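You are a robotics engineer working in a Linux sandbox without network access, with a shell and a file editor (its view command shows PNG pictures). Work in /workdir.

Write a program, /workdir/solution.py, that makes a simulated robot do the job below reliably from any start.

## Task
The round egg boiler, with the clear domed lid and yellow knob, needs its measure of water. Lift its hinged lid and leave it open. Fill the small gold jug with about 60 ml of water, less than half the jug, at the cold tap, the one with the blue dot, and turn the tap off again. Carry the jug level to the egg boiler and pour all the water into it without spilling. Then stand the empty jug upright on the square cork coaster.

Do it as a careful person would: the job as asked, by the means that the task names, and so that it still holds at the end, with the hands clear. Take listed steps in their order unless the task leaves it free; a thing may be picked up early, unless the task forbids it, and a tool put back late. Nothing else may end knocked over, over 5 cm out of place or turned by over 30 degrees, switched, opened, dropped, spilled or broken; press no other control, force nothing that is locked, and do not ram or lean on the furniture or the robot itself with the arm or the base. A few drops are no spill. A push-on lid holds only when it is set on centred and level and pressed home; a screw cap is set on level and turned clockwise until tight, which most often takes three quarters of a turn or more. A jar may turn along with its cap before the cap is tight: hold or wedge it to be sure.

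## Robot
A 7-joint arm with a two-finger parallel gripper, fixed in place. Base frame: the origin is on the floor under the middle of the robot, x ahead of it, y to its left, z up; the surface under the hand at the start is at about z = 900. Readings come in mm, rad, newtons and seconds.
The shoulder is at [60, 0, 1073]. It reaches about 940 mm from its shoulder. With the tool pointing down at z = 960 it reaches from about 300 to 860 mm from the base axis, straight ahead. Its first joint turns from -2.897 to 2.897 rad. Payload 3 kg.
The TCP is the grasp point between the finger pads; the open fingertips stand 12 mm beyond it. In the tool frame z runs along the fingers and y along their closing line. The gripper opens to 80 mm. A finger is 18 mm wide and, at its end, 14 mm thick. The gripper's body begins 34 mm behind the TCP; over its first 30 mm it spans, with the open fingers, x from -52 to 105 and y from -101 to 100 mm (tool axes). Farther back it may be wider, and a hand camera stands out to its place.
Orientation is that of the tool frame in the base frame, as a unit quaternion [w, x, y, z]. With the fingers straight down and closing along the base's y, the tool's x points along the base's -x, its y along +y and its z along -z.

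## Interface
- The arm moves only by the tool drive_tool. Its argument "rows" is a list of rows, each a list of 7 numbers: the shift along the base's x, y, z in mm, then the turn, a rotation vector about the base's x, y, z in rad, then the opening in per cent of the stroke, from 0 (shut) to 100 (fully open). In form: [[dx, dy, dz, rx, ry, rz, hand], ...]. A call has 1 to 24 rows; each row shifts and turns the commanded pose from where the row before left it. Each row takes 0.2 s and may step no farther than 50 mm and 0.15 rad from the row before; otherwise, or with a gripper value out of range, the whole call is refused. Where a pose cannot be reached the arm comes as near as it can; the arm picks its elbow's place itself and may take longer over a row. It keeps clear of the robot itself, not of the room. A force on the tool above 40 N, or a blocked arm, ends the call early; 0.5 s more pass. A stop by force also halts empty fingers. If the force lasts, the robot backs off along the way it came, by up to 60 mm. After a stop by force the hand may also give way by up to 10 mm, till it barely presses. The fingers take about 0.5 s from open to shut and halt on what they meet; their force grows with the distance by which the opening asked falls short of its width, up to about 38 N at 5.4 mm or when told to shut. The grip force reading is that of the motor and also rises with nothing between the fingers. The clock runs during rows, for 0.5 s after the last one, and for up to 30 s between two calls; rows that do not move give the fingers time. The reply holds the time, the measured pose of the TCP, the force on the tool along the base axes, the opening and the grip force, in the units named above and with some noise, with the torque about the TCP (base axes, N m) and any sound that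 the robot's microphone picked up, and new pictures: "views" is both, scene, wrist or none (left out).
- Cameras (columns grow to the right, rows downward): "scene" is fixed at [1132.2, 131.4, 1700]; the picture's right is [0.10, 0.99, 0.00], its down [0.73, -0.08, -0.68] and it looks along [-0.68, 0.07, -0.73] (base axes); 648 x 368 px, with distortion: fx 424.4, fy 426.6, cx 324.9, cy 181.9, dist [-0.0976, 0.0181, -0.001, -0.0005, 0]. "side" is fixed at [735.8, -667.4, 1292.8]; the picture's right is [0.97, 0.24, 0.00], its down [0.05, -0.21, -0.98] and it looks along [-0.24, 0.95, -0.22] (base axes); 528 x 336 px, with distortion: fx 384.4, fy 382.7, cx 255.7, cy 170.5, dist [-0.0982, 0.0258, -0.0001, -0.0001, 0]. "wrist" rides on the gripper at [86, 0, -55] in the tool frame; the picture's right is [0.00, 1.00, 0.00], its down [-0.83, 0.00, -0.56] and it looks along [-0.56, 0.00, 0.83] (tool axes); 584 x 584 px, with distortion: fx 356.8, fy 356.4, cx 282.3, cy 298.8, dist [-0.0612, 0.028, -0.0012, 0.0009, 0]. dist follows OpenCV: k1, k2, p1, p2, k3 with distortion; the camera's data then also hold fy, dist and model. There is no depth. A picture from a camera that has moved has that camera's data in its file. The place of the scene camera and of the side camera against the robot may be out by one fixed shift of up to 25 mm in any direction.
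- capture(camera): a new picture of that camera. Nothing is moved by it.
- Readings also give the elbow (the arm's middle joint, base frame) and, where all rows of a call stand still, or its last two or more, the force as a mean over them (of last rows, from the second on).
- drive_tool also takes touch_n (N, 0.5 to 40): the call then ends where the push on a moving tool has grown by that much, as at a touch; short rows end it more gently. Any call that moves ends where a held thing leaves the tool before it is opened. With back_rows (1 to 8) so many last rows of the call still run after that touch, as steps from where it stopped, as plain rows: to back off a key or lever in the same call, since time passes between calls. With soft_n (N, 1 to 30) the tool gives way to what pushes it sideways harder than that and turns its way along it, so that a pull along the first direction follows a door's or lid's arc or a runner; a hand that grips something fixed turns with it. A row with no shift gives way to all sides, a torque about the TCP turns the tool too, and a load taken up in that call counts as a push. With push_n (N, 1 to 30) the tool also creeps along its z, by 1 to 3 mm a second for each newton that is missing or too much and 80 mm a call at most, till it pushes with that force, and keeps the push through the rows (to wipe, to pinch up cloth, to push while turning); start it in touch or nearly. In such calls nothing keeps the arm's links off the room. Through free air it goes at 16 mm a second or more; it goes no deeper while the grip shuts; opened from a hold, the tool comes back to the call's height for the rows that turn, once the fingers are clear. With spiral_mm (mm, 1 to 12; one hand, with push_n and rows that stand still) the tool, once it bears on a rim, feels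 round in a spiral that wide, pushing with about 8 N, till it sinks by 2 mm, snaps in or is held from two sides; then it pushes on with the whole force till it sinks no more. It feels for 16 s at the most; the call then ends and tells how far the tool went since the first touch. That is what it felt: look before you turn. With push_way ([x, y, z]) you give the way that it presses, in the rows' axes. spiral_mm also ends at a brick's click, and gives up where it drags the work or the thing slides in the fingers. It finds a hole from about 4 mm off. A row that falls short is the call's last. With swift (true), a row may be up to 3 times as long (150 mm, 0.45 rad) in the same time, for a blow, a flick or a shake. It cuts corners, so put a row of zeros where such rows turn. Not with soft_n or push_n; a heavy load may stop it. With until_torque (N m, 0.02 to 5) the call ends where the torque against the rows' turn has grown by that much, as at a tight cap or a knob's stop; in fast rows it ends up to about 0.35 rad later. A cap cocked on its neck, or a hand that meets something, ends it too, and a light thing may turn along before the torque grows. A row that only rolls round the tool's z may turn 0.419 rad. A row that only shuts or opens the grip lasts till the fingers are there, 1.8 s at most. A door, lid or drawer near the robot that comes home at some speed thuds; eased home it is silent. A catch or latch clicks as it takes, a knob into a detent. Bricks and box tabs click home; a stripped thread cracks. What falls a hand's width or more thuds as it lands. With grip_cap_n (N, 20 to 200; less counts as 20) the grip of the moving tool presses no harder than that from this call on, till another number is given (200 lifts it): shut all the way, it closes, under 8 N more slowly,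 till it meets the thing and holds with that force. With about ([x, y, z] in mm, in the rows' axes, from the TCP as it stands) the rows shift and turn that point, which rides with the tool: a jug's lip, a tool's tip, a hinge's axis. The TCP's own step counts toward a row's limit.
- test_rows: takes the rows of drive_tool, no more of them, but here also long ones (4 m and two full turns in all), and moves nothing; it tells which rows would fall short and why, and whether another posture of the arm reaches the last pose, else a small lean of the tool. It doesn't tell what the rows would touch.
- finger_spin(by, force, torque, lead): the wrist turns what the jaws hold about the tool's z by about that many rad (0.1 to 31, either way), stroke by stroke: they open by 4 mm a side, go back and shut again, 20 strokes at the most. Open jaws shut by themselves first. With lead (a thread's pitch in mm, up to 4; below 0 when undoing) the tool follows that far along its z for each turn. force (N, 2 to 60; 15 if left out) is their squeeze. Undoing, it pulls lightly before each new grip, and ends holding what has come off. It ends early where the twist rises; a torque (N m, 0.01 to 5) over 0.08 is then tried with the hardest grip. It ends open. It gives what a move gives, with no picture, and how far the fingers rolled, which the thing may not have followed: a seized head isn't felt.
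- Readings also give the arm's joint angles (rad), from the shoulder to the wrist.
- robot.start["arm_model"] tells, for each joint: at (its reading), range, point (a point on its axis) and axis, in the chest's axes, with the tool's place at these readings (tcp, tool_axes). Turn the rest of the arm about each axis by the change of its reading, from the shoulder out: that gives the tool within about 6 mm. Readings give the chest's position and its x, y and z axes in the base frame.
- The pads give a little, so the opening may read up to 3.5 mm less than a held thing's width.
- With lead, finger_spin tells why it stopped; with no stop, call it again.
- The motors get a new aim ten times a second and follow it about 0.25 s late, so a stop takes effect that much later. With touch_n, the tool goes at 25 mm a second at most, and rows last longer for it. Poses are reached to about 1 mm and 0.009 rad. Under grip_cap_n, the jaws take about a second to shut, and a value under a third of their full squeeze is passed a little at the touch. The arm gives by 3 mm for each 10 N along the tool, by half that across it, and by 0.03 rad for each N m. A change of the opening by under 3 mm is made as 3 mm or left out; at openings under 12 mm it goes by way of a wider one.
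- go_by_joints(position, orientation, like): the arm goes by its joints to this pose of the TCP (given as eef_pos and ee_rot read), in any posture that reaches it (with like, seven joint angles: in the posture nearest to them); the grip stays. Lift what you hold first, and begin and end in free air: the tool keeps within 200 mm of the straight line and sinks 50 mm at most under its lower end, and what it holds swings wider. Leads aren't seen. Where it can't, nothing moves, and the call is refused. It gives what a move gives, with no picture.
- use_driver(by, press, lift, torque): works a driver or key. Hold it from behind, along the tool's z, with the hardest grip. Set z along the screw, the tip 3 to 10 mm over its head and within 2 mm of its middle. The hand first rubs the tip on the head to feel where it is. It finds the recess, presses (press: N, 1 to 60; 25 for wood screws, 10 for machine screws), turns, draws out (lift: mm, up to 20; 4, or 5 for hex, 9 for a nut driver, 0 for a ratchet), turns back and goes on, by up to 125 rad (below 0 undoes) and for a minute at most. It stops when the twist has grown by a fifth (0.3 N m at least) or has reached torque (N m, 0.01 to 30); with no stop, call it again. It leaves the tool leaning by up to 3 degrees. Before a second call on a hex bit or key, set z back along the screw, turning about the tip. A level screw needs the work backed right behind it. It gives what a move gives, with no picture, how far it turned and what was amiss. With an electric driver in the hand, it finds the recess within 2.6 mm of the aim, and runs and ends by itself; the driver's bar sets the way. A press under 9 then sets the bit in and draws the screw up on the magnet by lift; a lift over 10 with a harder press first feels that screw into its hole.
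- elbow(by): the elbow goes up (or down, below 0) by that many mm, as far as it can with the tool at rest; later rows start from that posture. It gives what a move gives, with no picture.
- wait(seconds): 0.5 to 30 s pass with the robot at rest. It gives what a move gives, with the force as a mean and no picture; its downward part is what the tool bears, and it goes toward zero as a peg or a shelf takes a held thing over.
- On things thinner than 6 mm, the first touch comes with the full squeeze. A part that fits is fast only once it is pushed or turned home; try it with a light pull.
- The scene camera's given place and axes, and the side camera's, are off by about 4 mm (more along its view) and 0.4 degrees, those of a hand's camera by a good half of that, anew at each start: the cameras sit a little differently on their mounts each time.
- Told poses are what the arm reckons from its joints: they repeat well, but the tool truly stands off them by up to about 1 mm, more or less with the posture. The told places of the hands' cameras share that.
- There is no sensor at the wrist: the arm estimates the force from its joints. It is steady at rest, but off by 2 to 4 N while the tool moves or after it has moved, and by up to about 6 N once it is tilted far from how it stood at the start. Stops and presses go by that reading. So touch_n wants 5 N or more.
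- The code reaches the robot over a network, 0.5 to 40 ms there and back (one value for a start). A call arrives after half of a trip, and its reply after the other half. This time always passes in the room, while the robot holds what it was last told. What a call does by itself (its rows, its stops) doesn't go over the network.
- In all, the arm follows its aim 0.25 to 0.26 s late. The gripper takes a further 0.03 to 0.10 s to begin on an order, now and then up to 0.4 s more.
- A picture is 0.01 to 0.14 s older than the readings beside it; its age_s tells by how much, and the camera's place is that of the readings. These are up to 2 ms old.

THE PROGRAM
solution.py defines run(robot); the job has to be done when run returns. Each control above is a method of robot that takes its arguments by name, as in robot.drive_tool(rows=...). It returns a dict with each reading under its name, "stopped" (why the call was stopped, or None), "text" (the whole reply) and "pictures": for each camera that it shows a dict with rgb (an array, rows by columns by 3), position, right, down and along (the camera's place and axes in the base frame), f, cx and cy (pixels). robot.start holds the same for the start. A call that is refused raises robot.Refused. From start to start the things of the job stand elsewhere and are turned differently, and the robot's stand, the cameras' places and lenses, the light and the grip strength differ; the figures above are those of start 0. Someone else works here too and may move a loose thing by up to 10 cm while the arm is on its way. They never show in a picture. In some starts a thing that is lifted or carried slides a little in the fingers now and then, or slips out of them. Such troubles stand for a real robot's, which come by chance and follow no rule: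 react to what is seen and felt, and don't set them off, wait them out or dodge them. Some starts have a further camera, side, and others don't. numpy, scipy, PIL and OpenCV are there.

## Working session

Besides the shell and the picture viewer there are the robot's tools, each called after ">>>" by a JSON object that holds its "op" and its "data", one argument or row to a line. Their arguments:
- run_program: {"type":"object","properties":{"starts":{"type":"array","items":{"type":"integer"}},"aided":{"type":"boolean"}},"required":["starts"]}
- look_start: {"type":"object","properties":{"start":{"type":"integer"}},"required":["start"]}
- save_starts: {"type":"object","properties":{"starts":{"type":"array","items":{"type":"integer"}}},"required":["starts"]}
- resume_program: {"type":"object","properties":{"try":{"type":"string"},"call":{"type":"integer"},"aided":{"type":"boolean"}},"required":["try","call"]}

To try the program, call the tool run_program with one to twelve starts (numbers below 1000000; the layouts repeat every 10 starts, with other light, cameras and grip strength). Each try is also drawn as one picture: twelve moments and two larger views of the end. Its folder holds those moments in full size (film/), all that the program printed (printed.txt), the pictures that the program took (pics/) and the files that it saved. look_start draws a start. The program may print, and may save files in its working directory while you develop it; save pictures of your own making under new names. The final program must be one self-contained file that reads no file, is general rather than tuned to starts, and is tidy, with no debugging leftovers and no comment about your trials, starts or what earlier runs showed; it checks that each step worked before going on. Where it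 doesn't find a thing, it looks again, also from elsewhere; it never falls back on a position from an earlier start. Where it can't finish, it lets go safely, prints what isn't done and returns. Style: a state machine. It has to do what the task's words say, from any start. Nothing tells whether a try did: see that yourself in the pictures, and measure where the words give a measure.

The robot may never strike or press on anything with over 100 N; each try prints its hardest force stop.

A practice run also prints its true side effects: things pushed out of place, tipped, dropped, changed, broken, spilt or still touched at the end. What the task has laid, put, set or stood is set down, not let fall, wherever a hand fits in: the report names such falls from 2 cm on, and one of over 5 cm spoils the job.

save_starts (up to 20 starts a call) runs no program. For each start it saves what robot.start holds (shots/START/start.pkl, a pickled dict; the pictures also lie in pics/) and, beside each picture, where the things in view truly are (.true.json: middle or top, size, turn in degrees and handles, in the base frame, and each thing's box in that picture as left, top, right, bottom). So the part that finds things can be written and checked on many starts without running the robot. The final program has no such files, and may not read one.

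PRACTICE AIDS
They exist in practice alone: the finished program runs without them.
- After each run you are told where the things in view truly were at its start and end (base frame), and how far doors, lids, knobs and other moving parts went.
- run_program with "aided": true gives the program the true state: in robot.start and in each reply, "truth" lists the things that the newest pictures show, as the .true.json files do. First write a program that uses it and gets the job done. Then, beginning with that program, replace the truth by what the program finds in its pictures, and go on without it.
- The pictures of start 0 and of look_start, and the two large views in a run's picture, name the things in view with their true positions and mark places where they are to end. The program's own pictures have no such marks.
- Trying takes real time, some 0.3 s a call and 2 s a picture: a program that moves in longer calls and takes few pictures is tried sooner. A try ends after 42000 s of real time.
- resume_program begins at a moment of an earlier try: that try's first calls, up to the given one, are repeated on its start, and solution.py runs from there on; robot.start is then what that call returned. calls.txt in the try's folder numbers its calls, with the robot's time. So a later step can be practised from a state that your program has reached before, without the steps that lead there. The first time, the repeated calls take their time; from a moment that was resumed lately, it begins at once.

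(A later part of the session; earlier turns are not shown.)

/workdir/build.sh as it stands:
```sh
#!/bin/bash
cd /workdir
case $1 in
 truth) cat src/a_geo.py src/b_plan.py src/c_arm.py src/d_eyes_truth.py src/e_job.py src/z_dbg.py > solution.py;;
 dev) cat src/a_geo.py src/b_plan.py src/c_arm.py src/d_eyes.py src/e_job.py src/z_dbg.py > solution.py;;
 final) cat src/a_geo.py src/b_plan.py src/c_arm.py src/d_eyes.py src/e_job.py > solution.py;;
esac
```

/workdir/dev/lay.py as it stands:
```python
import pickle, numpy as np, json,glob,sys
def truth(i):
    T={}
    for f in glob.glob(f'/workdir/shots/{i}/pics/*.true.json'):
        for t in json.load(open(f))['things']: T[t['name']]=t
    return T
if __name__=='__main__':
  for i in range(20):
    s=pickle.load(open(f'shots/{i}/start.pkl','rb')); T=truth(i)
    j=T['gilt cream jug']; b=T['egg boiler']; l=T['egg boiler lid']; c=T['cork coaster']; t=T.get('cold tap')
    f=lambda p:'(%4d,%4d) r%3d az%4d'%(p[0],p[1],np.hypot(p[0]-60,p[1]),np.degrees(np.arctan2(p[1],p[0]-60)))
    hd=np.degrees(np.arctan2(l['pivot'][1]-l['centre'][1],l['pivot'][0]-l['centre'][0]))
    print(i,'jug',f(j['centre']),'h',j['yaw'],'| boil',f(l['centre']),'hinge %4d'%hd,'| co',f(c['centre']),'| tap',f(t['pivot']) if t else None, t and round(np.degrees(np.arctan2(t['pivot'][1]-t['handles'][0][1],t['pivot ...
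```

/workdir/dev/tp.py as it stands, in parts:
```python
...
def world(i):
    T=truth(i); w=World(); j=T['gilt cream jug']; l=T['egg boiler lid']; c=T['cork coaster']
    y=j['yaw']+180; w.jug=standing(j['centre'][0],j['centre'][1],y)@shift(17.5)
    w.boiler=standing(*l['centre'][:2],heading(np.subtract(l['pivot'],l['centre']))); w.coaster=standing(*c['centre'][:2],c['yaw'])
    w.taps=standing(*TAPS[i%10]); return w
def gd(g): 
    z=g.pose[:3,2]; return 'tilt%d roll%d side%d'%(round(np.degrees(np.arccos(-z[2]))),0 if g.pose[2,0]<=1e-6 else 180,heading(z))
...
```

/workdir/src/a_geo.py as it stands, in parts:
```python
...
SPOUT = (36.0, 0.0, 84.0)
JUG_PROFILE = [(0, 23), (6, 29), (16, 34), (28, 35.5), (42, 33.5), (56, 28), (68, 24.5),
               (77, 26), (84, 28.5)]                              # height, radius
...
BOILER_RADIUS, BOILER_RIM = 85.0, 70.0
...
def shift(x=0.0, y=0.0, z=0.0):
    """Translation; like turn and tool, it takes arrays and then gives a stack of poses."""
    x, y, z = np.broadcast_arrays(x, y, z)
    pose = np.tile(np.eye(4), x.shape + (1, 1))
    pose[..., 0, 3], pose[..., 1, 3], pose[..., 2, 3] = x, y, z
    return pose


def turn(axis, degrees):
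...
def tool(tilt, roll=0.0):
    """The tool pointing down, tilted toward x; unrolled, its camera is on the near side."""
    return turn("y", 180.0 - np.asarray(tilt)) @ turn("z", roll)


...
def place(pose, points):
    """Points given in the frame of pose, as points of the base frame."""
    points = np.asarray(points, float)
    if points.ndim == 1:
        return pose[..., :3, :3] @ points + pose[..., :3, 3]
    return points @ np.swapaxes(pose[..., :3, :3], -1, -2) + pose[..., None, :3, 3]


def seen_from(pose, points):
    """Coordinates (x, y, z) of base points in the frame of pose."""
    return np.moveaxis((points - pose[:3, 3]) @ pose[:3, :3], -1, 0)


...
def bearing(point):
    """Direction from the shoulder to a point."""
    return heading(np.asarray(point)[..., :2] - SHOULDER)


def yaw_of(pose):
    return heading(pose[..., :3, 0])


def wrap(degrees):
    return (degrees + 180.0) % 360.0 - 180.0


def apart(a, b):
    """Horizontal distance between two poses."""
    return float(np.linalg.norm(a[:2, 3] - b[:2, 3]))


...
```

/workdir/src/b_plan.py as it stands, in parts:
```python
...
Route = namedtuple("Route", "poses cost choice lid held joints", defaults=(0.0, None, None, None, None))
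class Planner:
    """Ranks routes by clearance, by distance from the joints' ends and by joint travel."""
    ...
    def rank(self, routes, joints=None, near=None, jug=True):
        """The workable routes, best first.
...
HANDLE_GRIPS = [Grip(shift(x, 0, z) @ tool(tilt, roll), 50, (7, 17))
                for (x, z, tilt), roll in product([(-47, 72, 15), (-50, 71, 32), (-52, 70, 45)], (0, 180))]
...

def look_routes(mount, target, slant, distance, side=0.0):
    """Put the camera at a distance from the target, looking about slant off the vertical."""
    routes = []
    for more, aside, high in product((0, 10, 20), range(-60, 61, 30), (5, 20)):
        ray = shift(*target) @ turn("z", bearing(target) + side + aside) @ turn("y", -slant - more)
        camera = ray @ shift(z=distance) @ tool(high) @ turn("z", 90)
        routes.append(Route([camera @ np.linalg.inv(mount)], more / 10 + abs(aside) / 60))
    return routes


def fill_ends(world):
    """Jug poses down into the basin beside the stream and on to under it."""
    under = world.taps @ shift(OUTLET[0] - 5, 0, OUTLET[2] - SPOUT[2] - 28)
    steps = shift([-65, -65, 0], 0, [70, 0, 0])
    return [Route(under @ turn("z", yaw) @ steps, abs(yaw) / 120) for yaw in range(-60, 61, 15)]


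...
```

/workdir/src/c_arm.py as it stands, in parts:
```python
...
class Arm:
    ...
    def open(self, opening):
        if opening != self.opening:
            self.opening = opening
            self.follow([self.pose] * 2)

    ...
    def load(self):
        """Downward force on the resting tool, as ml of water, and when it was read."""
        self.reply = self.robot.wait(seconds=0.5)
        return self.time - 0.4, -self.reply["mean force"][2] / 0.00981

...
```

```bash
cd /workdir; python3 - <<'E'
s=open('src/b_plan.py').read()
old=s[s.index('def look_routes'):s.index('def fill_ends')]
new='''def look_routes(mount, target, slant, distance, side=0.0):
    """Put the camera about a distance from the target, looking about slant off the vertical."""
    routes = []
    for more, farther, aside, high in product((0, 10, 20, 32), (1, 1.2, 1.5), range(-60, 61, 30), (5, 20)):
        ray = shift(*target) @ turn("z", bearing(target) + side + aside) @ turn("y", -slant - more)
        camera = ray @ shift(z=distance * farther) @ tool(high) @ turn("z", 90)
        routes.append(Route([camera @ np.linalg.inv(mount)], more / 10 + 5 * (farther - 1) + abs(aside) / 60))
    return routes


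'''
s=s.replace(old,new); open('src/b_plan.py','w').write(s)
E
cat > dev/tl.py <<'E'
import sys; sys.argv=sys.argv[:1]
exec(open('/workdir/dev/tp.py').read().split("if __name__")[0])
for i in range(10):
    st=pickle.load(open(f'/workdir/shots/{i}/start.pkl','rb')); w=world(i); P=Planner(st,w)
    p=st['pictures']['wrist']; cam=shift(*p['position']); cam[:3,:3]=np.array([p['right'],p['down'],p['along']]).T
    T=shift(*st['eef_pos']); q=st['ee_rot']; T[:3,:3]=Rotation.from_quat(q[1:]+q[:1]).as_matrix(); mount=np.linalg.inv(T)@cam
    out=[]
    for name,(h,d) in {"taps": (150, 300), "boiler": (80, 360), "jug": (40, 300), "coaster": (0, 330)}.items():
        tg=place(getattr(w,name),(0,40*(name=='taps'),h)); r=P.rank(look_routes(mount,tg,20,d))
        if not r: out.append(name+' none'); continue
        c=(r[0].poses[0]@mount)[:3,3]-tg; out.append('%s n%d d%d s%d c%.1f'%(name,len(r),np.linalg.norm(c),np.degrees(np.arccos(c[2]/np.linalg.norm(c))),r[0].cost))
    print(i,out, np.round(st['eef_pos']), round(bearing(np.array(st['eef_pos']))), round(bearing(w.taps[:3,3])))
E
OMP_NUM_THREADS=1 python3 dev/tl.py; ./build.sh truth
```

```text
0 ['taps n52 d300 s29 c1.0', 'boiler n99 d360 s19 c0.0', 'jug n114 d300 s19 c0.0', 'coaster n110 d330 s19 c0.0'] [ 511.  -95. 1293.] -12 41
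1 ['taps n38 d299 s40 c2.0', 'boiler n99 d360 s20 c0.0', 'jug n120 d300 s19 c0.0', 'coaster n114 d330 s19 c0.0'] [ 139.  465. 1314.] 80 87
2 ['taps n38 d299 s40 c2.0', 'boiler n92 d360 s20 c0.0', 'jug n119 d300 s19 c0.0', 'coaster n115 d330 s19 c0.0'] [ 348.  358. 1321.] 51 87
3 ['taps n63 d299 s30 c1.0', 'boiler n67 d360 s29 c1.0', 'jug n106 d300 s19 c0.0', 'coaster n117 d330 s19 c0.0'] [ 276. -332. 1319.] -57 -19
4 ['taps n16 d300 s52 c3.2', 'boiler n55 d360 s29 c1.0', 'jug n119 d300 s19 c0.0', 'coaster n114 d330 s19 c0.0'] [ 443.   32. 1346.] 5 60
5 ['taps n57 d300 s29 c1.0', 'boiler n74 d360 s29 c1.0', 'jug n120 d300 s19 c0.0', 'coaster n110 d330 s19 c0.0'] [ -84.  489. 1249.] 106 91
6 ['taps n16 d300 s52 c3.2', 'boiler n106 d360 s19 c0.0', 'jug n114 d300 s19 c0.0', 'coaster n102 d330 s19 c0.0'] [ 351.  248. 1347.] 40 75
7 ['taps n16 d300 s52 c3.2', 'boiler n99 d360 s20 c0.0', 'jug n114 d300 s19 c0.0', 'coaster n114 d330 s19 c0.0'] [ 443.    0. 1287.] 0 60
8 ['taps n57 d300 s29 c1.0', 'boiler n74 d360 s29 c1.0', 'jug n69 d300 s29 c1.0', 'coaster n115 d330 s20 c0.0'] [ 478.  198. 1318.] 25 83
9 ['taps n48 d300 s29 c1.0', 'boiler n77 d360 s29 c1.0', 'jug n34 d299 s40 c2.0', 'coaster n120 d330 s19 c0.0'] [ 430. -302. 1306.] -39 -26
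```

>>> {"op": "run_program", "data": {
  "starts": [4,6],
  "aided": true
}}

```text
start 4: the program ran to its end; ended at 208 s after 148 calls; force stops 0; side effects: none; picture: runs/016_start4/film.png
truly, at the start (base frame, mm): egg boiler lid middle [761.0, 368.0, 1014.0], turned to -0.0 degrees (shut 0.0, open 95.0); gilt cream jug middle [589.0, 132.0, 943.0], turned -31.0 degrees; egg boiler middle [758.0, 370.0, 935.0], turned -115.0 degrees; cork coaster middle [433.0, 248.0, 902.0], turned 39.0 degrees
truly, at the end (base frame, mm): egg boiler lid middle [889.0, 309.0, 1057.0], turned to 95.0 degrees (shut 0.0, open 95.0); gilt cream jug middle [449.0, 239.0, 948.0], turned -26.0 degrees; egg boiler middle [758.0, 369.0, 935.0], turned -115.0 degrees; cork coaster middle [433.0, 248.0, 902.0], turned 39.0 degrees; egg boiler switch middle [678.0, 419.0, 932.0], turned to 0.0 degrees (shut 0.0, open 18.0); egg boiler plug middle [721.0, 567.0, 921.0], turned 45.0 degrees
truly, parts that move: egg boiler lid turns from 0 (shut) to 95 (open) degrees: -0 at the start, -0 to 95 on the way, 95 at the end; cold tap turns from 0 (shut) to 90 (open) degrees: 0 at the start, 0 to 9.5 on the way, -0 at the end; hot tap turns from 0 (shut) to 90 (open) degrees: 0 at the start, 0 to 0 on the way, 0 at the end; round mirror turns from -25 (shut) to 15 (open) degrees: -0 at the start, -0 to -0 on the way, -0 at the end; egg boiler switch turns from 0 (shut) to 18 (open) degrees: 0 at the start, 0 to 0 on the way, 0 at the end; third net curtain turns from -4 (shut) to 80 (open) degrees: -0 at the start, -0 to -0 on the way, -0 at the end; soap drawer slides from 0 (shut) to 180 (open) mm: 0 at the start, 0 to 0 on the way, 0 at the end;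 washer programme dial turns from 0 (shut) to 225 (open) degrees: -0 at the start, -0 to -0 on the way, -0 at the end
[   0.0] survey
[  12.1] open_lid
[  33.6] open_lid
[  58.3] fetch_jug
[  60.2] open_tap
[  77.5] fill_jug
carry None 3.408450465936099
water 59.727231392337984 5.356702367025825 10
carry None 3.1248808330101676
  ! 124.0 drive_tool stopped in row 14: the force on the tool changed by as much as was asked; the commanded pose now lies on the row's line, as far along as the tool got [] [2.5, -1.6, 1.3]
down True -0.21553992838482827 [2.5, -1.6, 1.3]
[ 126.4] shut_tap
  ! 138.9 drive_tool stopped in row 19: the force on the tool changed by as much as was asked; the commanded pose now lies on the row's line, as far along as the tool got [] [-0.2, -2.2, 2.1]
[ 141.5] pour
carry (0, 22, 70) 5.764687556593839
carry None 2.7692501547348862
  ! 199.8 drive_tool stopped in row 13: the force on the tool changed by as much as was asked; the commanded pose now lies on the row's line, as far along as the tool got [] [0.4, 0.4, 4.2]
down True 0.035339717197757636 [0.4, 0.4, 4.2]
[ 202.2] check
Done.

start 6: the program ran to its end; ended at 223 s after 159 calls; force stops 0; side effects: none; picture: runs/016_start6/film.png
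truly, at the start (base frame, mm): egg boiler lid middle [554.0, 437.0, 1014.0], turned to -0.0 degrees (shut 0.0, open 95.0); gilt cream jug middle [297.0, 351.0, 943.0], turned -46.0 degrees; egg boiler middle [550.0, 437.0, 935.0], turned -88.0 degrees; cork coaster middle [143.0, 354.0, 902.0], turned 155.0 degrees
truly, at the end (base frame, mm): egg boiler lid middle [693.0, 442.0, 1059.0], turned to 93.3 degrees (shut 0.0, open 95.0); gilt cream jug middle [155.0, 366.0, 948.0], turned 47.0 degrees; egg boiler middle [551.0, 436.0, 935.0], turned -88.0 degrees; cork coaster middle [143.0, 354.0, 902.0], turned 155.0 degrees; egg boiler switch middle [457.0, 444.0, 932.0], turned to 0.0 degrees (shut 0.0, open 18.0); soap drawer middle [221.0, 290.0, 767.0], slid to 0.0 (shut 0.0, open 180.0)
truly, parts that move: egg boiler lid turns from 0 (shut) to 95 (open) degrees: -0 at the start, -0 to 93.3 on the way, 93.3 at the end; egg boiler switch turns from 0 (shut) to 18 (open) degrees: 0 at the start, 0 to 0 on the way, 0 at the end; round mirror turns from -25 (shut) to 15 (open) degrees: -0 at the start, -0 to -0 on the way, -0 at the end; cold tap turns from 0 (shut) to 90 (open) degrees: 0 at the start, 0 to 9.1 on the way, -0 at the end; hot tap turns from 0 (shut) to 90 (open) degrees: 0 at the start, 0 to 0 on the way, 0 at the end; soap drawer slides from 0 (shut) to 180 (open) mm: 0 at the start, 0 to 0 on the way, 0 at the end; second net curtain turns from -4 (shut) to 80 (open) degrees: -0 at the start, -0 to -0 on the way, -0 at the end; first net curtain turns from -4 (shut) to 80 (open) degrees: -0 at the start, -0 to -0 on the way, -0 at the end
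[   0.0] survey
[  11.5] open_lid
[  32.3] open_lid
[  53.9] fetch_jug
[  57.0] open_tap
[  74.1] fill_jug
fill_jug: the jug has been moved
[  89.9] fill_jug
carry None 3.321003214062927
water 59.750727590776556 4.578599815385178 11
carry None 3.969611028855242
  ! 139.7 drive_tool stopped in row 10: the force on the tool changed by as much as was asked; the commanded pose now lies on the row's line, as far along as the tool got [] [1.3, -1.1, -1.5]
down True 4.745215984074207 [1.3, -1.1, -1.5]
[ 142.1] shut_tap
  ! 154.4 drive_tool stopped in row 17: the force on the tool changed by as much as was asked; the commanded pose now lies on the row's line, as far along as the tool got [] [3.0, -0.5, -1.1]
[ 156.9] pour
carry (0, 22, 70) 5.667185321402092
carry None 2.4266612862709986
  ! 213.6 drive_tool stopped in row 13: the force on the tool changed by as much as was asked; the commanded pose now lies on the row's line, as far along as the tool got [] [-2.5, 0.2, 0.8]
down True 0.13130283168425194 [-2.5, 0.2, 0.8]
[ 216.1] check
Done.
```

View /workdir/runs/016_start4/film.png

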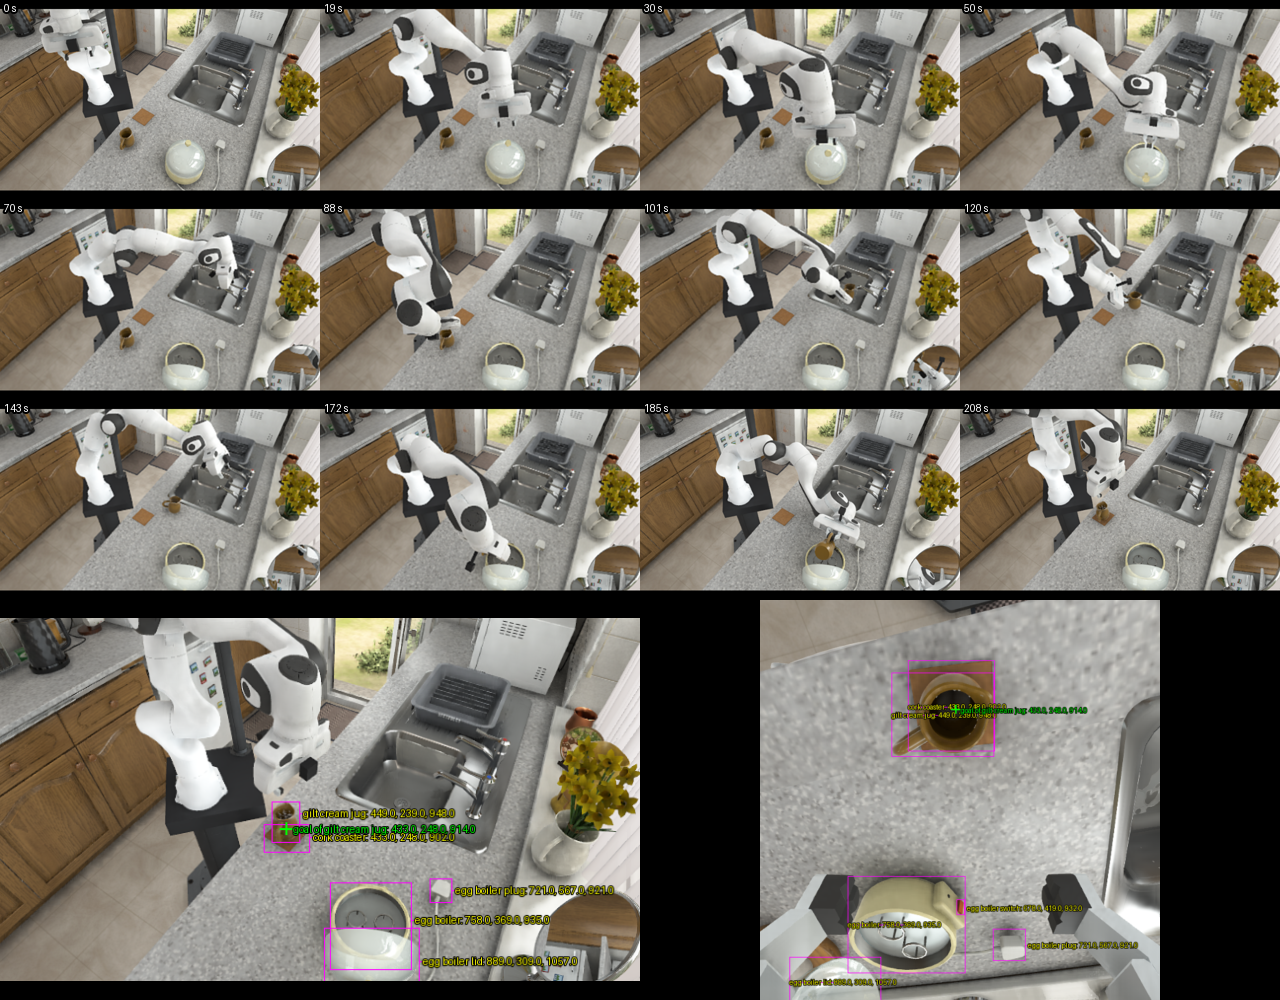

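```bash
cd /workdir; ls runs/016_start4/*.pkl | xargs -n1 basename | tr '\n' ' '; cat > dev/pk.py <<'E'
import sys,cv2,numpy as np,pickle
out=sys.argv[1]; nc=int(sys.argv[2]); sc=float(sys.argv[3]); fs=sys.argv[4:]
ims=[]
for f in fs:
    p=list(pickle.load(open(f,'rb'))['pictures'].values())[0]; i=cv2.resize(p['rgb'][...,::-1].copy(),None,fx=sc,fy=sc,interpolation=cv2.INTER_AREA if sc<1 else cv2.INTER_CUBIC)
    cv2.putText(i,'/'.join(f.split('/')[-2:])[:-4],(5,16),0,0.5,(0,0,255),2); ims.append(i)
H=max(i.shape[0] for i in ims);W=max(i.shape[1] for i in ims)
ims=[np.pad(i,((0,H-i.shape[0]),(0,W-i.shape[1]),(0,0))) for i in ims]
while len(ims)%nc: ims.append(ims[0]*0)
cv2.imwrite(out,np.vstack([np.hstack(ims[j:j+nc]) for j in range(0,len(ims),nc)]))
E
python3 dev/pk.py dev/m.png 6 0.55 runs/016_start4/*.pkl
```

```text
000_survey.pkl 001_survey.pkl 002_survey.pkl 003_survey.pkl 004_taps.pkl 005_boiler.pkl 006_near_boiler.pkl 007_near_boiler.pkl 008_near_boiler.pkl 009_near_boiler.pkl 010_lid.pkl 011_lid.pkl 012_jug.pkl 013_stream.pkl 014_stream.pkl 015_jug.pkl 016_near_jug.pkl 017_near_jug.pkl 018_near_jug.pkl 019_near_jug.pkl 020_lifted.pkl 021_carried.pkl 022_lifted.pkl 023_carried.pkl 024_low.pkl 025_stream.pkl 026_stream.pkl 027_boiler.pkl 028_coaster.pkl 029_jug.pkl 030_near_jug.pkl 031_near_jug.pkl 032_near_jug.pkl 033_near_jug.pkl 034_lifted.pkl 035_carried.pkl 036_near_boiler.pkl 037_near_boiler.pkl 038_poured.pkl 039_lifted.pkl 040_carried.pkl 041_low.pkl 042_jug.pkl 043_water.pkl 
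```

View /workdir/dev/m.png

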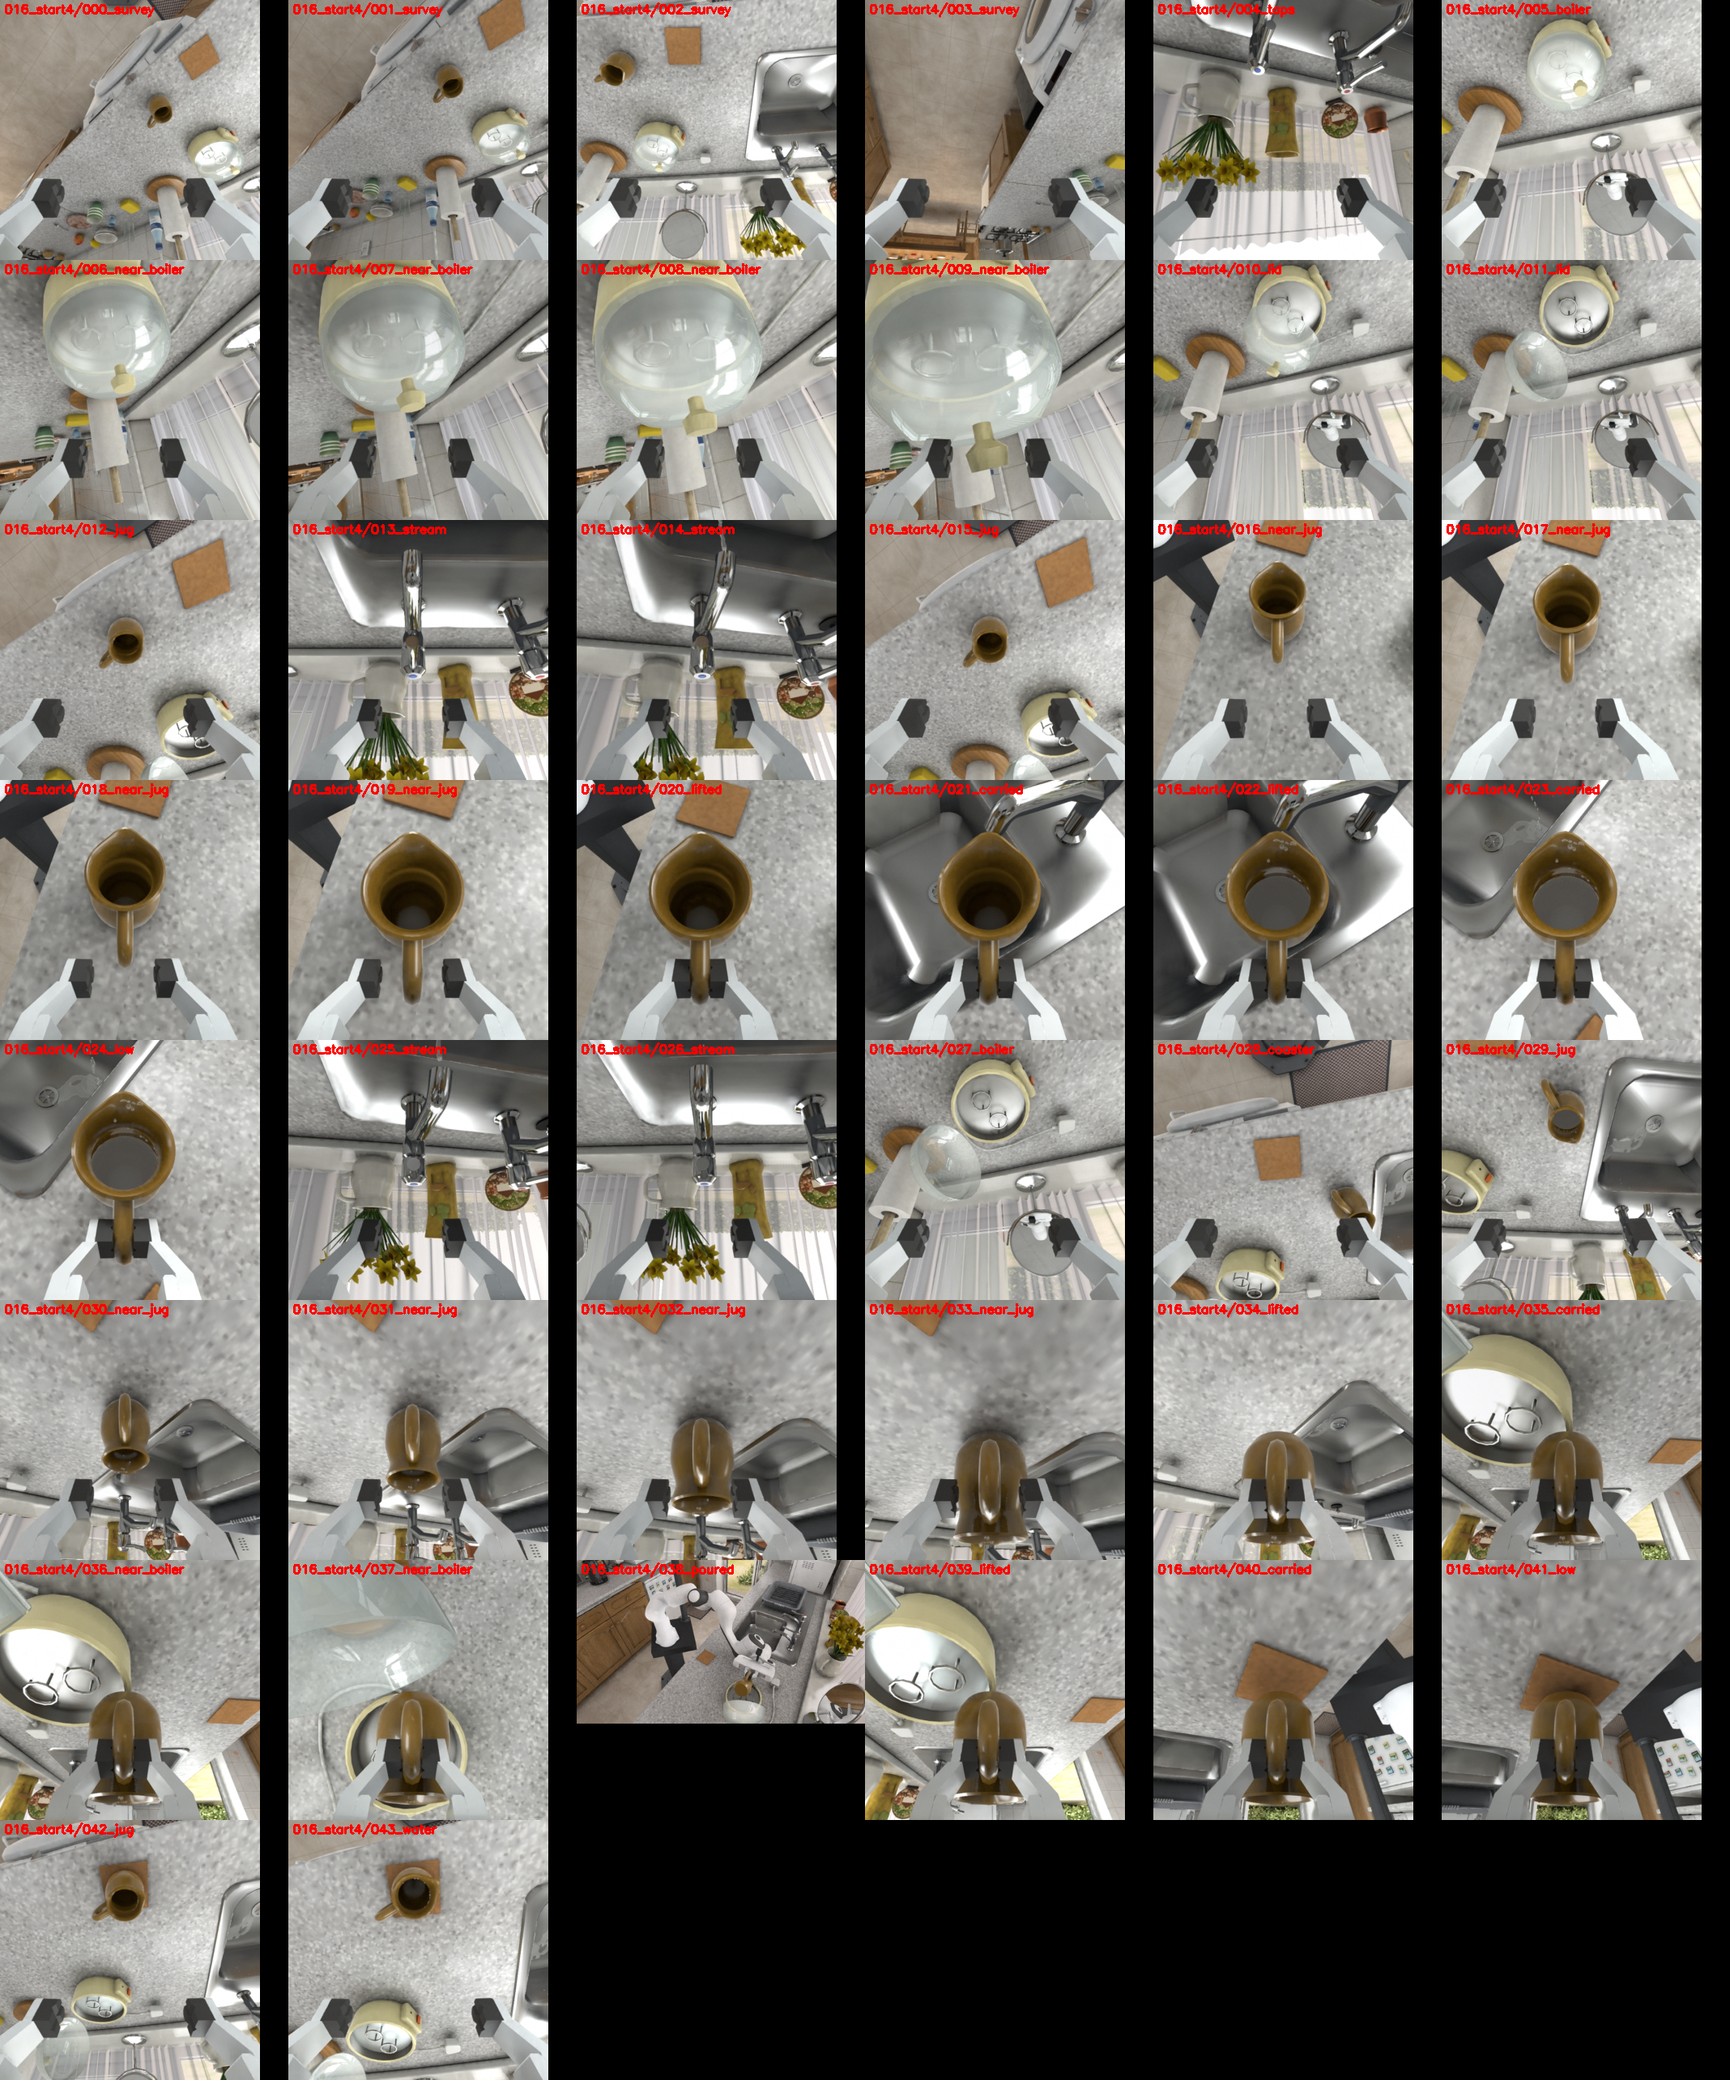

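```bash
cd /workdir; ls -la --time-style=full-iso runs/016_start4/000_survey.pkl runs/016_start4/043_water.pkl runs/016_start6/000_survey.pkl runs/016_start6/*water.pkl runs/016_start6/film.png
```

```text
-rw-r--r-- 1 agent agent 1024826 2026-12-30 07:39:27.498638628 +0000 runs/016_start4/000_survey.pkl
-rw-r--r-- 1 agent agent 1025630 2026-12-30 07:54:03.207083841 +0000 runs/016_start4/043_water.pkl
-rw-r--r-- 1 agent agent 1024826 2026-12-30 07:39:27.133203764 +0000 runs/016_start6/000_survey.pkl
-rw-r--r-- 1 agent agent 1025669 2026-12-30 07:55:18.510904810 +0000 runs/016_start6/045_water.pkl
-rw-r--r-- 1 agent agent 1659160 1970-01-01 00:00:00.000000000 +0000 runs/016_start6/film.png
```

```bash
cd /workdir; python3 - <<'E'
import pickle
r=pickle.load(open('runs/016_start4/043_water.pkl','rb'))
for t in r['truth']: print(t)
r=pickle.load(open('runs/016_start4/029_jug.pkl','rb'))
for t in r['truth']:
    if 'jug' in t['name']: print(t)
E
python3 dev/pk.py dev/m.png 3 1 runs/016_start4/{005,010,011,043}*.pkl runs/016_start6/{011,045}*.pkl; time OMP_NUM_THREADS=1 python3 dev/tp.py 5 2
```

```text
{'name': 'egg boiler lid', 'centre': [889.0, 309.0, 1057.0], 'handles': [[932.0, 290.0, 1082.0]], 'moves': 'turns', 'axis': [0.42, 0.91, 0.0], 'pivot': [844.0, 330.0, 972.0], 'now': 95.0, 'shut_open': [0.0, 95.0]}
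{'name': 'gilt cream jug', 'centre': [449.0, 239.0, 948.0], 'size': [107.0, 71.0, 86.0], 'yaw': -26.0, 'tilt': 0, 'foot_top_z': [905.0, 990.0], 'handles': [[490.0, 218.0, 963.0]]}
{'name': 'egg boiler', 'centre': [758.0, 369.0, 935.0], 'size': [170.0, 182.0, 70.0], 'yaw': -115.0, 'tilt': 0, 'foot_top_z': [900.0, 970.0]}
{'name': 'cork coaster', 'centre': [433.0, 248.0, 902.0], 'size': [90.0, 90.0, 5.0], 'yaw': 39.0, 'tilt': 0, 'foot_top_z': [900.0, 905.0]}
{'name': 'egg boiler switch', 'centre': [678.0, 419.0, 932.0], 'handles': [[674.0, 421.0, 926.0]], 'moves': 'turns', 'axis': [-0.42, -0.91, 0.0], 'pivot': [681.0, 418.0, 932.0], 'now': 0.0, 'shut_open': [0.0, 18.0]}
{'name': 'egg boiler plug', 'centre': [721.0, 567.0, 921.0], 'size': [44.0, 42.0, 43.0], 'yaw': 45.0, 'tilt': 0, 'foot_top_z': [900.0, 943.0]}
{'name': 'gilt cream jug', 'centre': [426.0, 411.0, 943.0], 'size': [107.0, 71.0, 86.0], 'yaw': -101.0, 'tilt': 0, 'foot_top_z': [900.0, 986.0], 'handles': [[417.0, 365.0, 958.0]]}
=== L 5
knob 322 (np.float64(1.66), 92, array([-0.26,  0.  , -0.97, -0.87, -0.  , -0.5 ]), array([ 1.34,  0.78, -0.77,  0.94,  0.3 ,  1.43,  0.98])) 1.1
lever [(np.float64(1.09), array([ 0.17,  0.  , -0.98])), (np.float64(1.09), array([ 0.42,  0.  , -0.91]))]
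fill 67 (np.float64(3.81), 'tilt32 roll0 side0', np.float64(935.0), np.float64(15.0), array([-0.13,  0.77,  0.82,  1.27, -0.03,  1.54, -1.98])) 0.5
park 101 3.95 [-410. -400.    0.] 30.0 0.2
pour 3 (np.float64(11.31), 'tilt45 roll0 side0', np.float64(1060.0), (45, 50, 70), 'delta', np.float64(-20.689265842927938), array([-24.62, -25.67, 122.52]), array([-0.24, -0.59,  0.73,  2.75,  1.51,  0.87, -1.86])) 1.5
=== L 2
knob 535 (np.float64(1.71), 92, array([ 0.26,  0.  , -0.97, -0.74,  0.  , -0.67]), array([ 1.34,  0.73, -0.64,  0.92,  0.64,  1.71, -1.99])) 1.6
lever [(np.float64(2.5), array([ 0.17, -0.49, -0.85])), (np.float64(2.54), array([ 0.42, -0.45, -0.78]))]
fill 62 (np.float64(3.46), 'tilt32 roll0 side0', np.float64(935.0), np.float64(0.0), array([ 0.44,  0.32,  0.08,  1.71,  0.42,  1.47, -2.31])) 0.7
park 58 4.21 [-410. -300.    0.] 60.0 0.3
pour 87 (np.float64(6.6), 'tilt45 roll0 side0', np.float64(995.0), (45, 22, 70), 'delta', np.float64(-5.750131336914649), array([ 18.58, -18.51,  94.52]), array([ 0.37, -0.13,  0.07,  2.42,  0.97,  1.04, -2.08])) 2.9
real	0m9.698s
user	0m9.026s
sys	0m0.502s
```

View /workdir/dev/m.png

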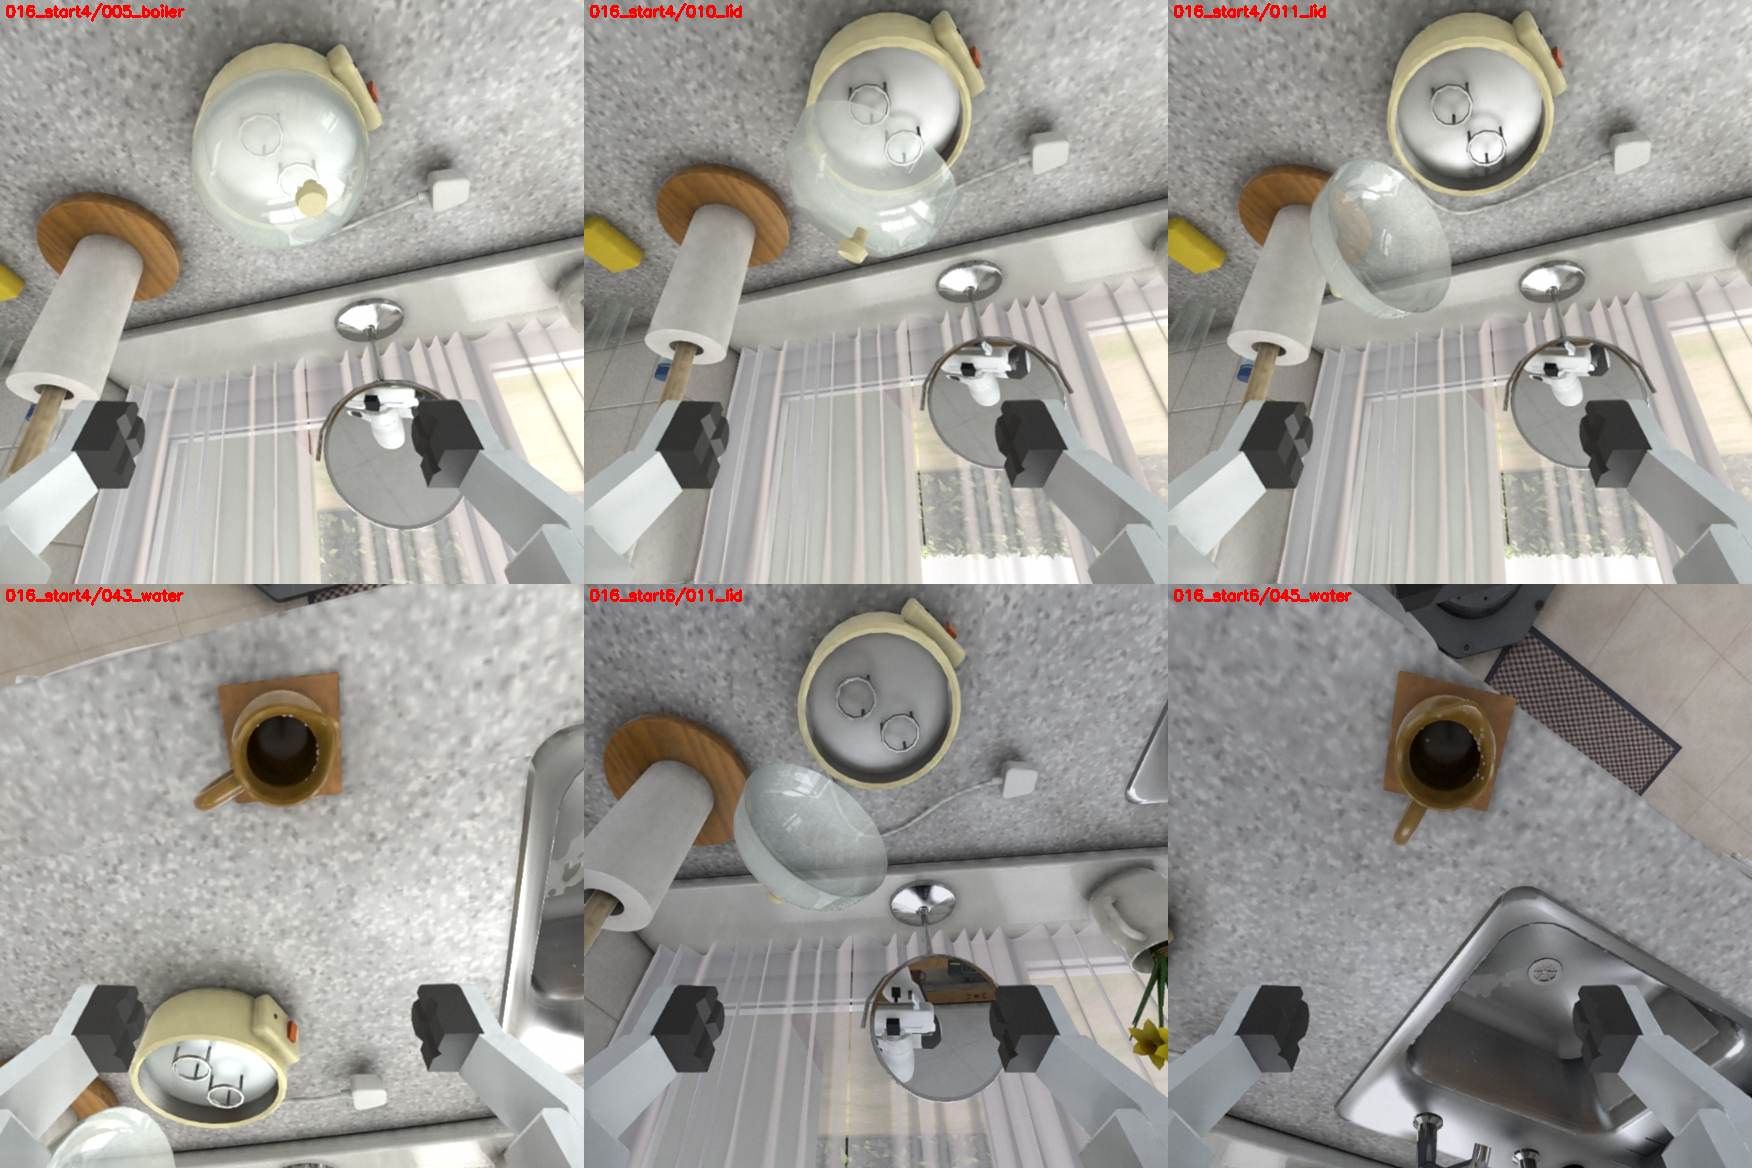

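```bash
cd /workdir; cat > dev/tq3.py <<'E'
import sys; a=sys.argv[1:]; sys.argv=sys.argv[:1]
exec(open('/workdir/dev/tp.py').read().split("if __name__")[0])
def pour_ends2(world, sides, lifts, offs, endp=124.0):
    pitch = np.array([0, 25, 50, 70, 88, 106, endp])
    toward = bearing(world.boiler[:3, 3]) + 180
    centre = shift(*world.boiler[:3, 3])
    spots = [(centre @ turn("z", way) @ shift(off) @ turn("z", -way),(round(wrap(way-yaw_of(world.boiler))),off)) for way, off in offs]
    ends = []
    for side, lift, run_in in product(sides, lifts, (0, 70)):
        lip = np.array([JUG_PROFILE[-1][1] if side else SPOUT[0], 0, SPOUT[2]])
        front = np.array([(radius, 0, height) for height, radius in JUG_PROFILE]) - lip
        hang = np.maximum(-place(turn("y", pitch), front)[..., 2].min(1), 0)
        tipping = shift(-8, 0, BOILER_RIM + lift + hang) @ turn("y", pitch) @ shift(*-lip) @ turn("z", side)
        slide = turn("z", toward) @ shift(run_in * np.clip(1 - pitch / 50, 0, 1)) @ turn("z", -toward)
        for (spot,nm), yaw in product(spots, range(0, 360, 15)):
            cost = apart(spot, centre) / 40 + abs(side) / 45 + lift / 30 + run_in / 200
            ends.append(Route(spot @ slide @ turn("z", yaw) @ tipping, cost, (side, lift, run_in, nm, round(wrap(yaw-yaw_of(world.boiler))))))
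    return ends
for i in map(int,a):
    st=pickle.load(open(f'/workdir/shots/{i}/start.pkl','rb')); w=world(i); P=Planner(st,w); w.lid=93
    print('L',i,'boiler',w.boiler[:2,3],'yaw-bearing',wrap(yaw_of(w.boiler)-bearing(w.boiler[:3,3])),'in taps',seen_from(w.taps,w.boiler[:3,3]))
    y=yaw_of(w.boiler)
    ends=pour_ends2(w,(0,-30,30,-60,60,-90,90),(22,50),[(0,0)]+[(y+d,30) for d in (90,135,180,225,270)])
    for g in HANDLE_GRIPS:
        held=np.linalg.inv(g.pose); r=P.rank([Route(e.poses@g.pose,e.cost,e,held=held) for e in ends],jug=False)
        print(gd(g),len(r),[(round(float(x.cost),1),x.choice.choice) for x in r[:4]])
E
OMP_NUM_THREADS=1 python3 dev/tq3.py 5 2 8
```

```text
L 5 boiler [539. 585.] yaw-bearing 116.36422464143516 in taps [-181. -489.    0.]
tilt15 roll0 side0 1 [(10.4, (60, 50, 70, (135, 30), 178))]
tilt15 roll180 side0 0 []
tilt32 roll0 side0 5 [(5.6, (60, 50, 70, (-180, 30), 178)), (5.7, (60, 22, 70, (135, 30), 178)), (6.2, (60, 50, 70, (135, 30), 178)), (6.3, (60, 50, 70, (135, 30), 163))]
tilt32 roll180 side0 4 [(6.1, (60, 50, 70, (-180, 30), 178)), (6.5, (60, 50, 70, (135, 30), 163)), (6.7, (60, 50, 70, (135, 30), 178)), (7.9, (60, 50, 70, (-135, 30), 178))]
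tilt45 roll0 side0 8 [(5.5, (60, 22, 70, (135, 30), -167)), (5.9, (60, 22, 70, (-180, 30), -167)), (6.1, (60, 50, 70, (135, 30), -167)), (6.2, (60, 50, 70, (135, 30), 178))]
tilt45 roll180 side0 6 [(6.0, (-60, 50, 70, (90, 30), 43)), (6.3, (-60, 22, 70, (90, 30), 43)), (6.5, (60, 50, 70, (135, 30), 178)), (6.9, (60, 50, 70, (135, 30), 163))]
L 2 boiler [351. 646.] yaw-bearing 98.0408437352774 in taps [-170. -251.    0.]
tilt15 roll0 side0 7 [(5.0, (30, 50, 70, (135, 30), -164)), (7.3, (60, 50, 70, (135, 30), -179)), (7.3, (60, 50, 70, (135, 30), -164)), (7.5, (60, 50, 70, (-180, 30), -164))]
tilt15 roll180 side0 0 []
tilt32 roll0 side0 28 [(4.2, (60, 50, 0, (135, 30), -149)), (4.2, (30, 50, 70, (135, 30), -164)), (4.6, (60, 22, 0, (135, 30), -149)), (4.6, (60, 50, 70, (135, 30), -149))]
tilt32 roll180 side0 18 [(5.6, (30, 50, 70, (135, 30), -164)), (6.0, (60, 50, 70, (-180, 30), -179)), (6.2, (30, 50, 70, (-180, 30), -164)), (6.2, (60, 50, 70, (-180, 30), -164))]
tilt45 roll0 side0 45 [(3.8, (60, 22, 0, (135, 30), -149)), (4.2, (60, 22, 70, (-180, 30), -164)), (4.2, (60, 50, 0, (135, 30), -149)), (4.2, (60, 22, 70, (135, 30), -149))]
tilt45 roll180 side0 26 [(4.3, (30, 50, 70, (135, 30), -164)), (4.9, (-60, 50, 70, (90, 30), 76)), (5.3, (-60, 22, 70, (90, 30), 76)), (5.5, (60, 50, 70, (135, 30), -179))]
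L 8 boiler [511. 602.] yaw-bearing 25.27929847932512 in taps [-164. -361.    0.]
tilt15 roll0 side0 196 [(2.9, (30, 50, 0, (-78, 0), -108)), (3.2, (0, 22, 70, (-180, 30), 102)), (3.2, (30, 50, 70, (-78, 0), -108)), (3.3, (-30, 50, 70, (-78, 0), 102))]
tilt15 roll180 side0 0 []
tilt32 roll0 side0 305 [(2.4, (30, 22, 0, (-78, 0), -108)), (2.5, (-30, 22, 0, (-78, 0), 87)), (2.7, (30, 50, 0, (-78, 0), -108)), (2.8, (30, 22, 70, (-78, 0), -108))]
tilt32 roll180 side0 121 [(4.3, (0, 50, 0, (135, 30), -108)), (4.6, (30, 50, 0, (-135, 30), -108)), (4.7, (30, 50, 0, (-78, 0), -108)), (4.7, (0, 50, 70, (135, 30), -108))]
tilt45 roll0 side0 311 [(2.4, (30, 22, 0, (-78, 0), -108)), (2.5, (30, 22, 0, (-78, 0), -93)), (2.5, (-30, 22, 0, (-78, 0), 87)), (2.7, (-30, 22, 0, (-78, 0), 72))]
tilt45 roll180 side0 159 [(3.1, (30, 50, 0, (-78, 0), -108)), (3.1, (30, 50, 0, (-78, 0), -93)), (3.2, (30, 50, 0, (-78, 0), -123)), (3.4, (30, 50, 70, (-78, 0), -108))]
```

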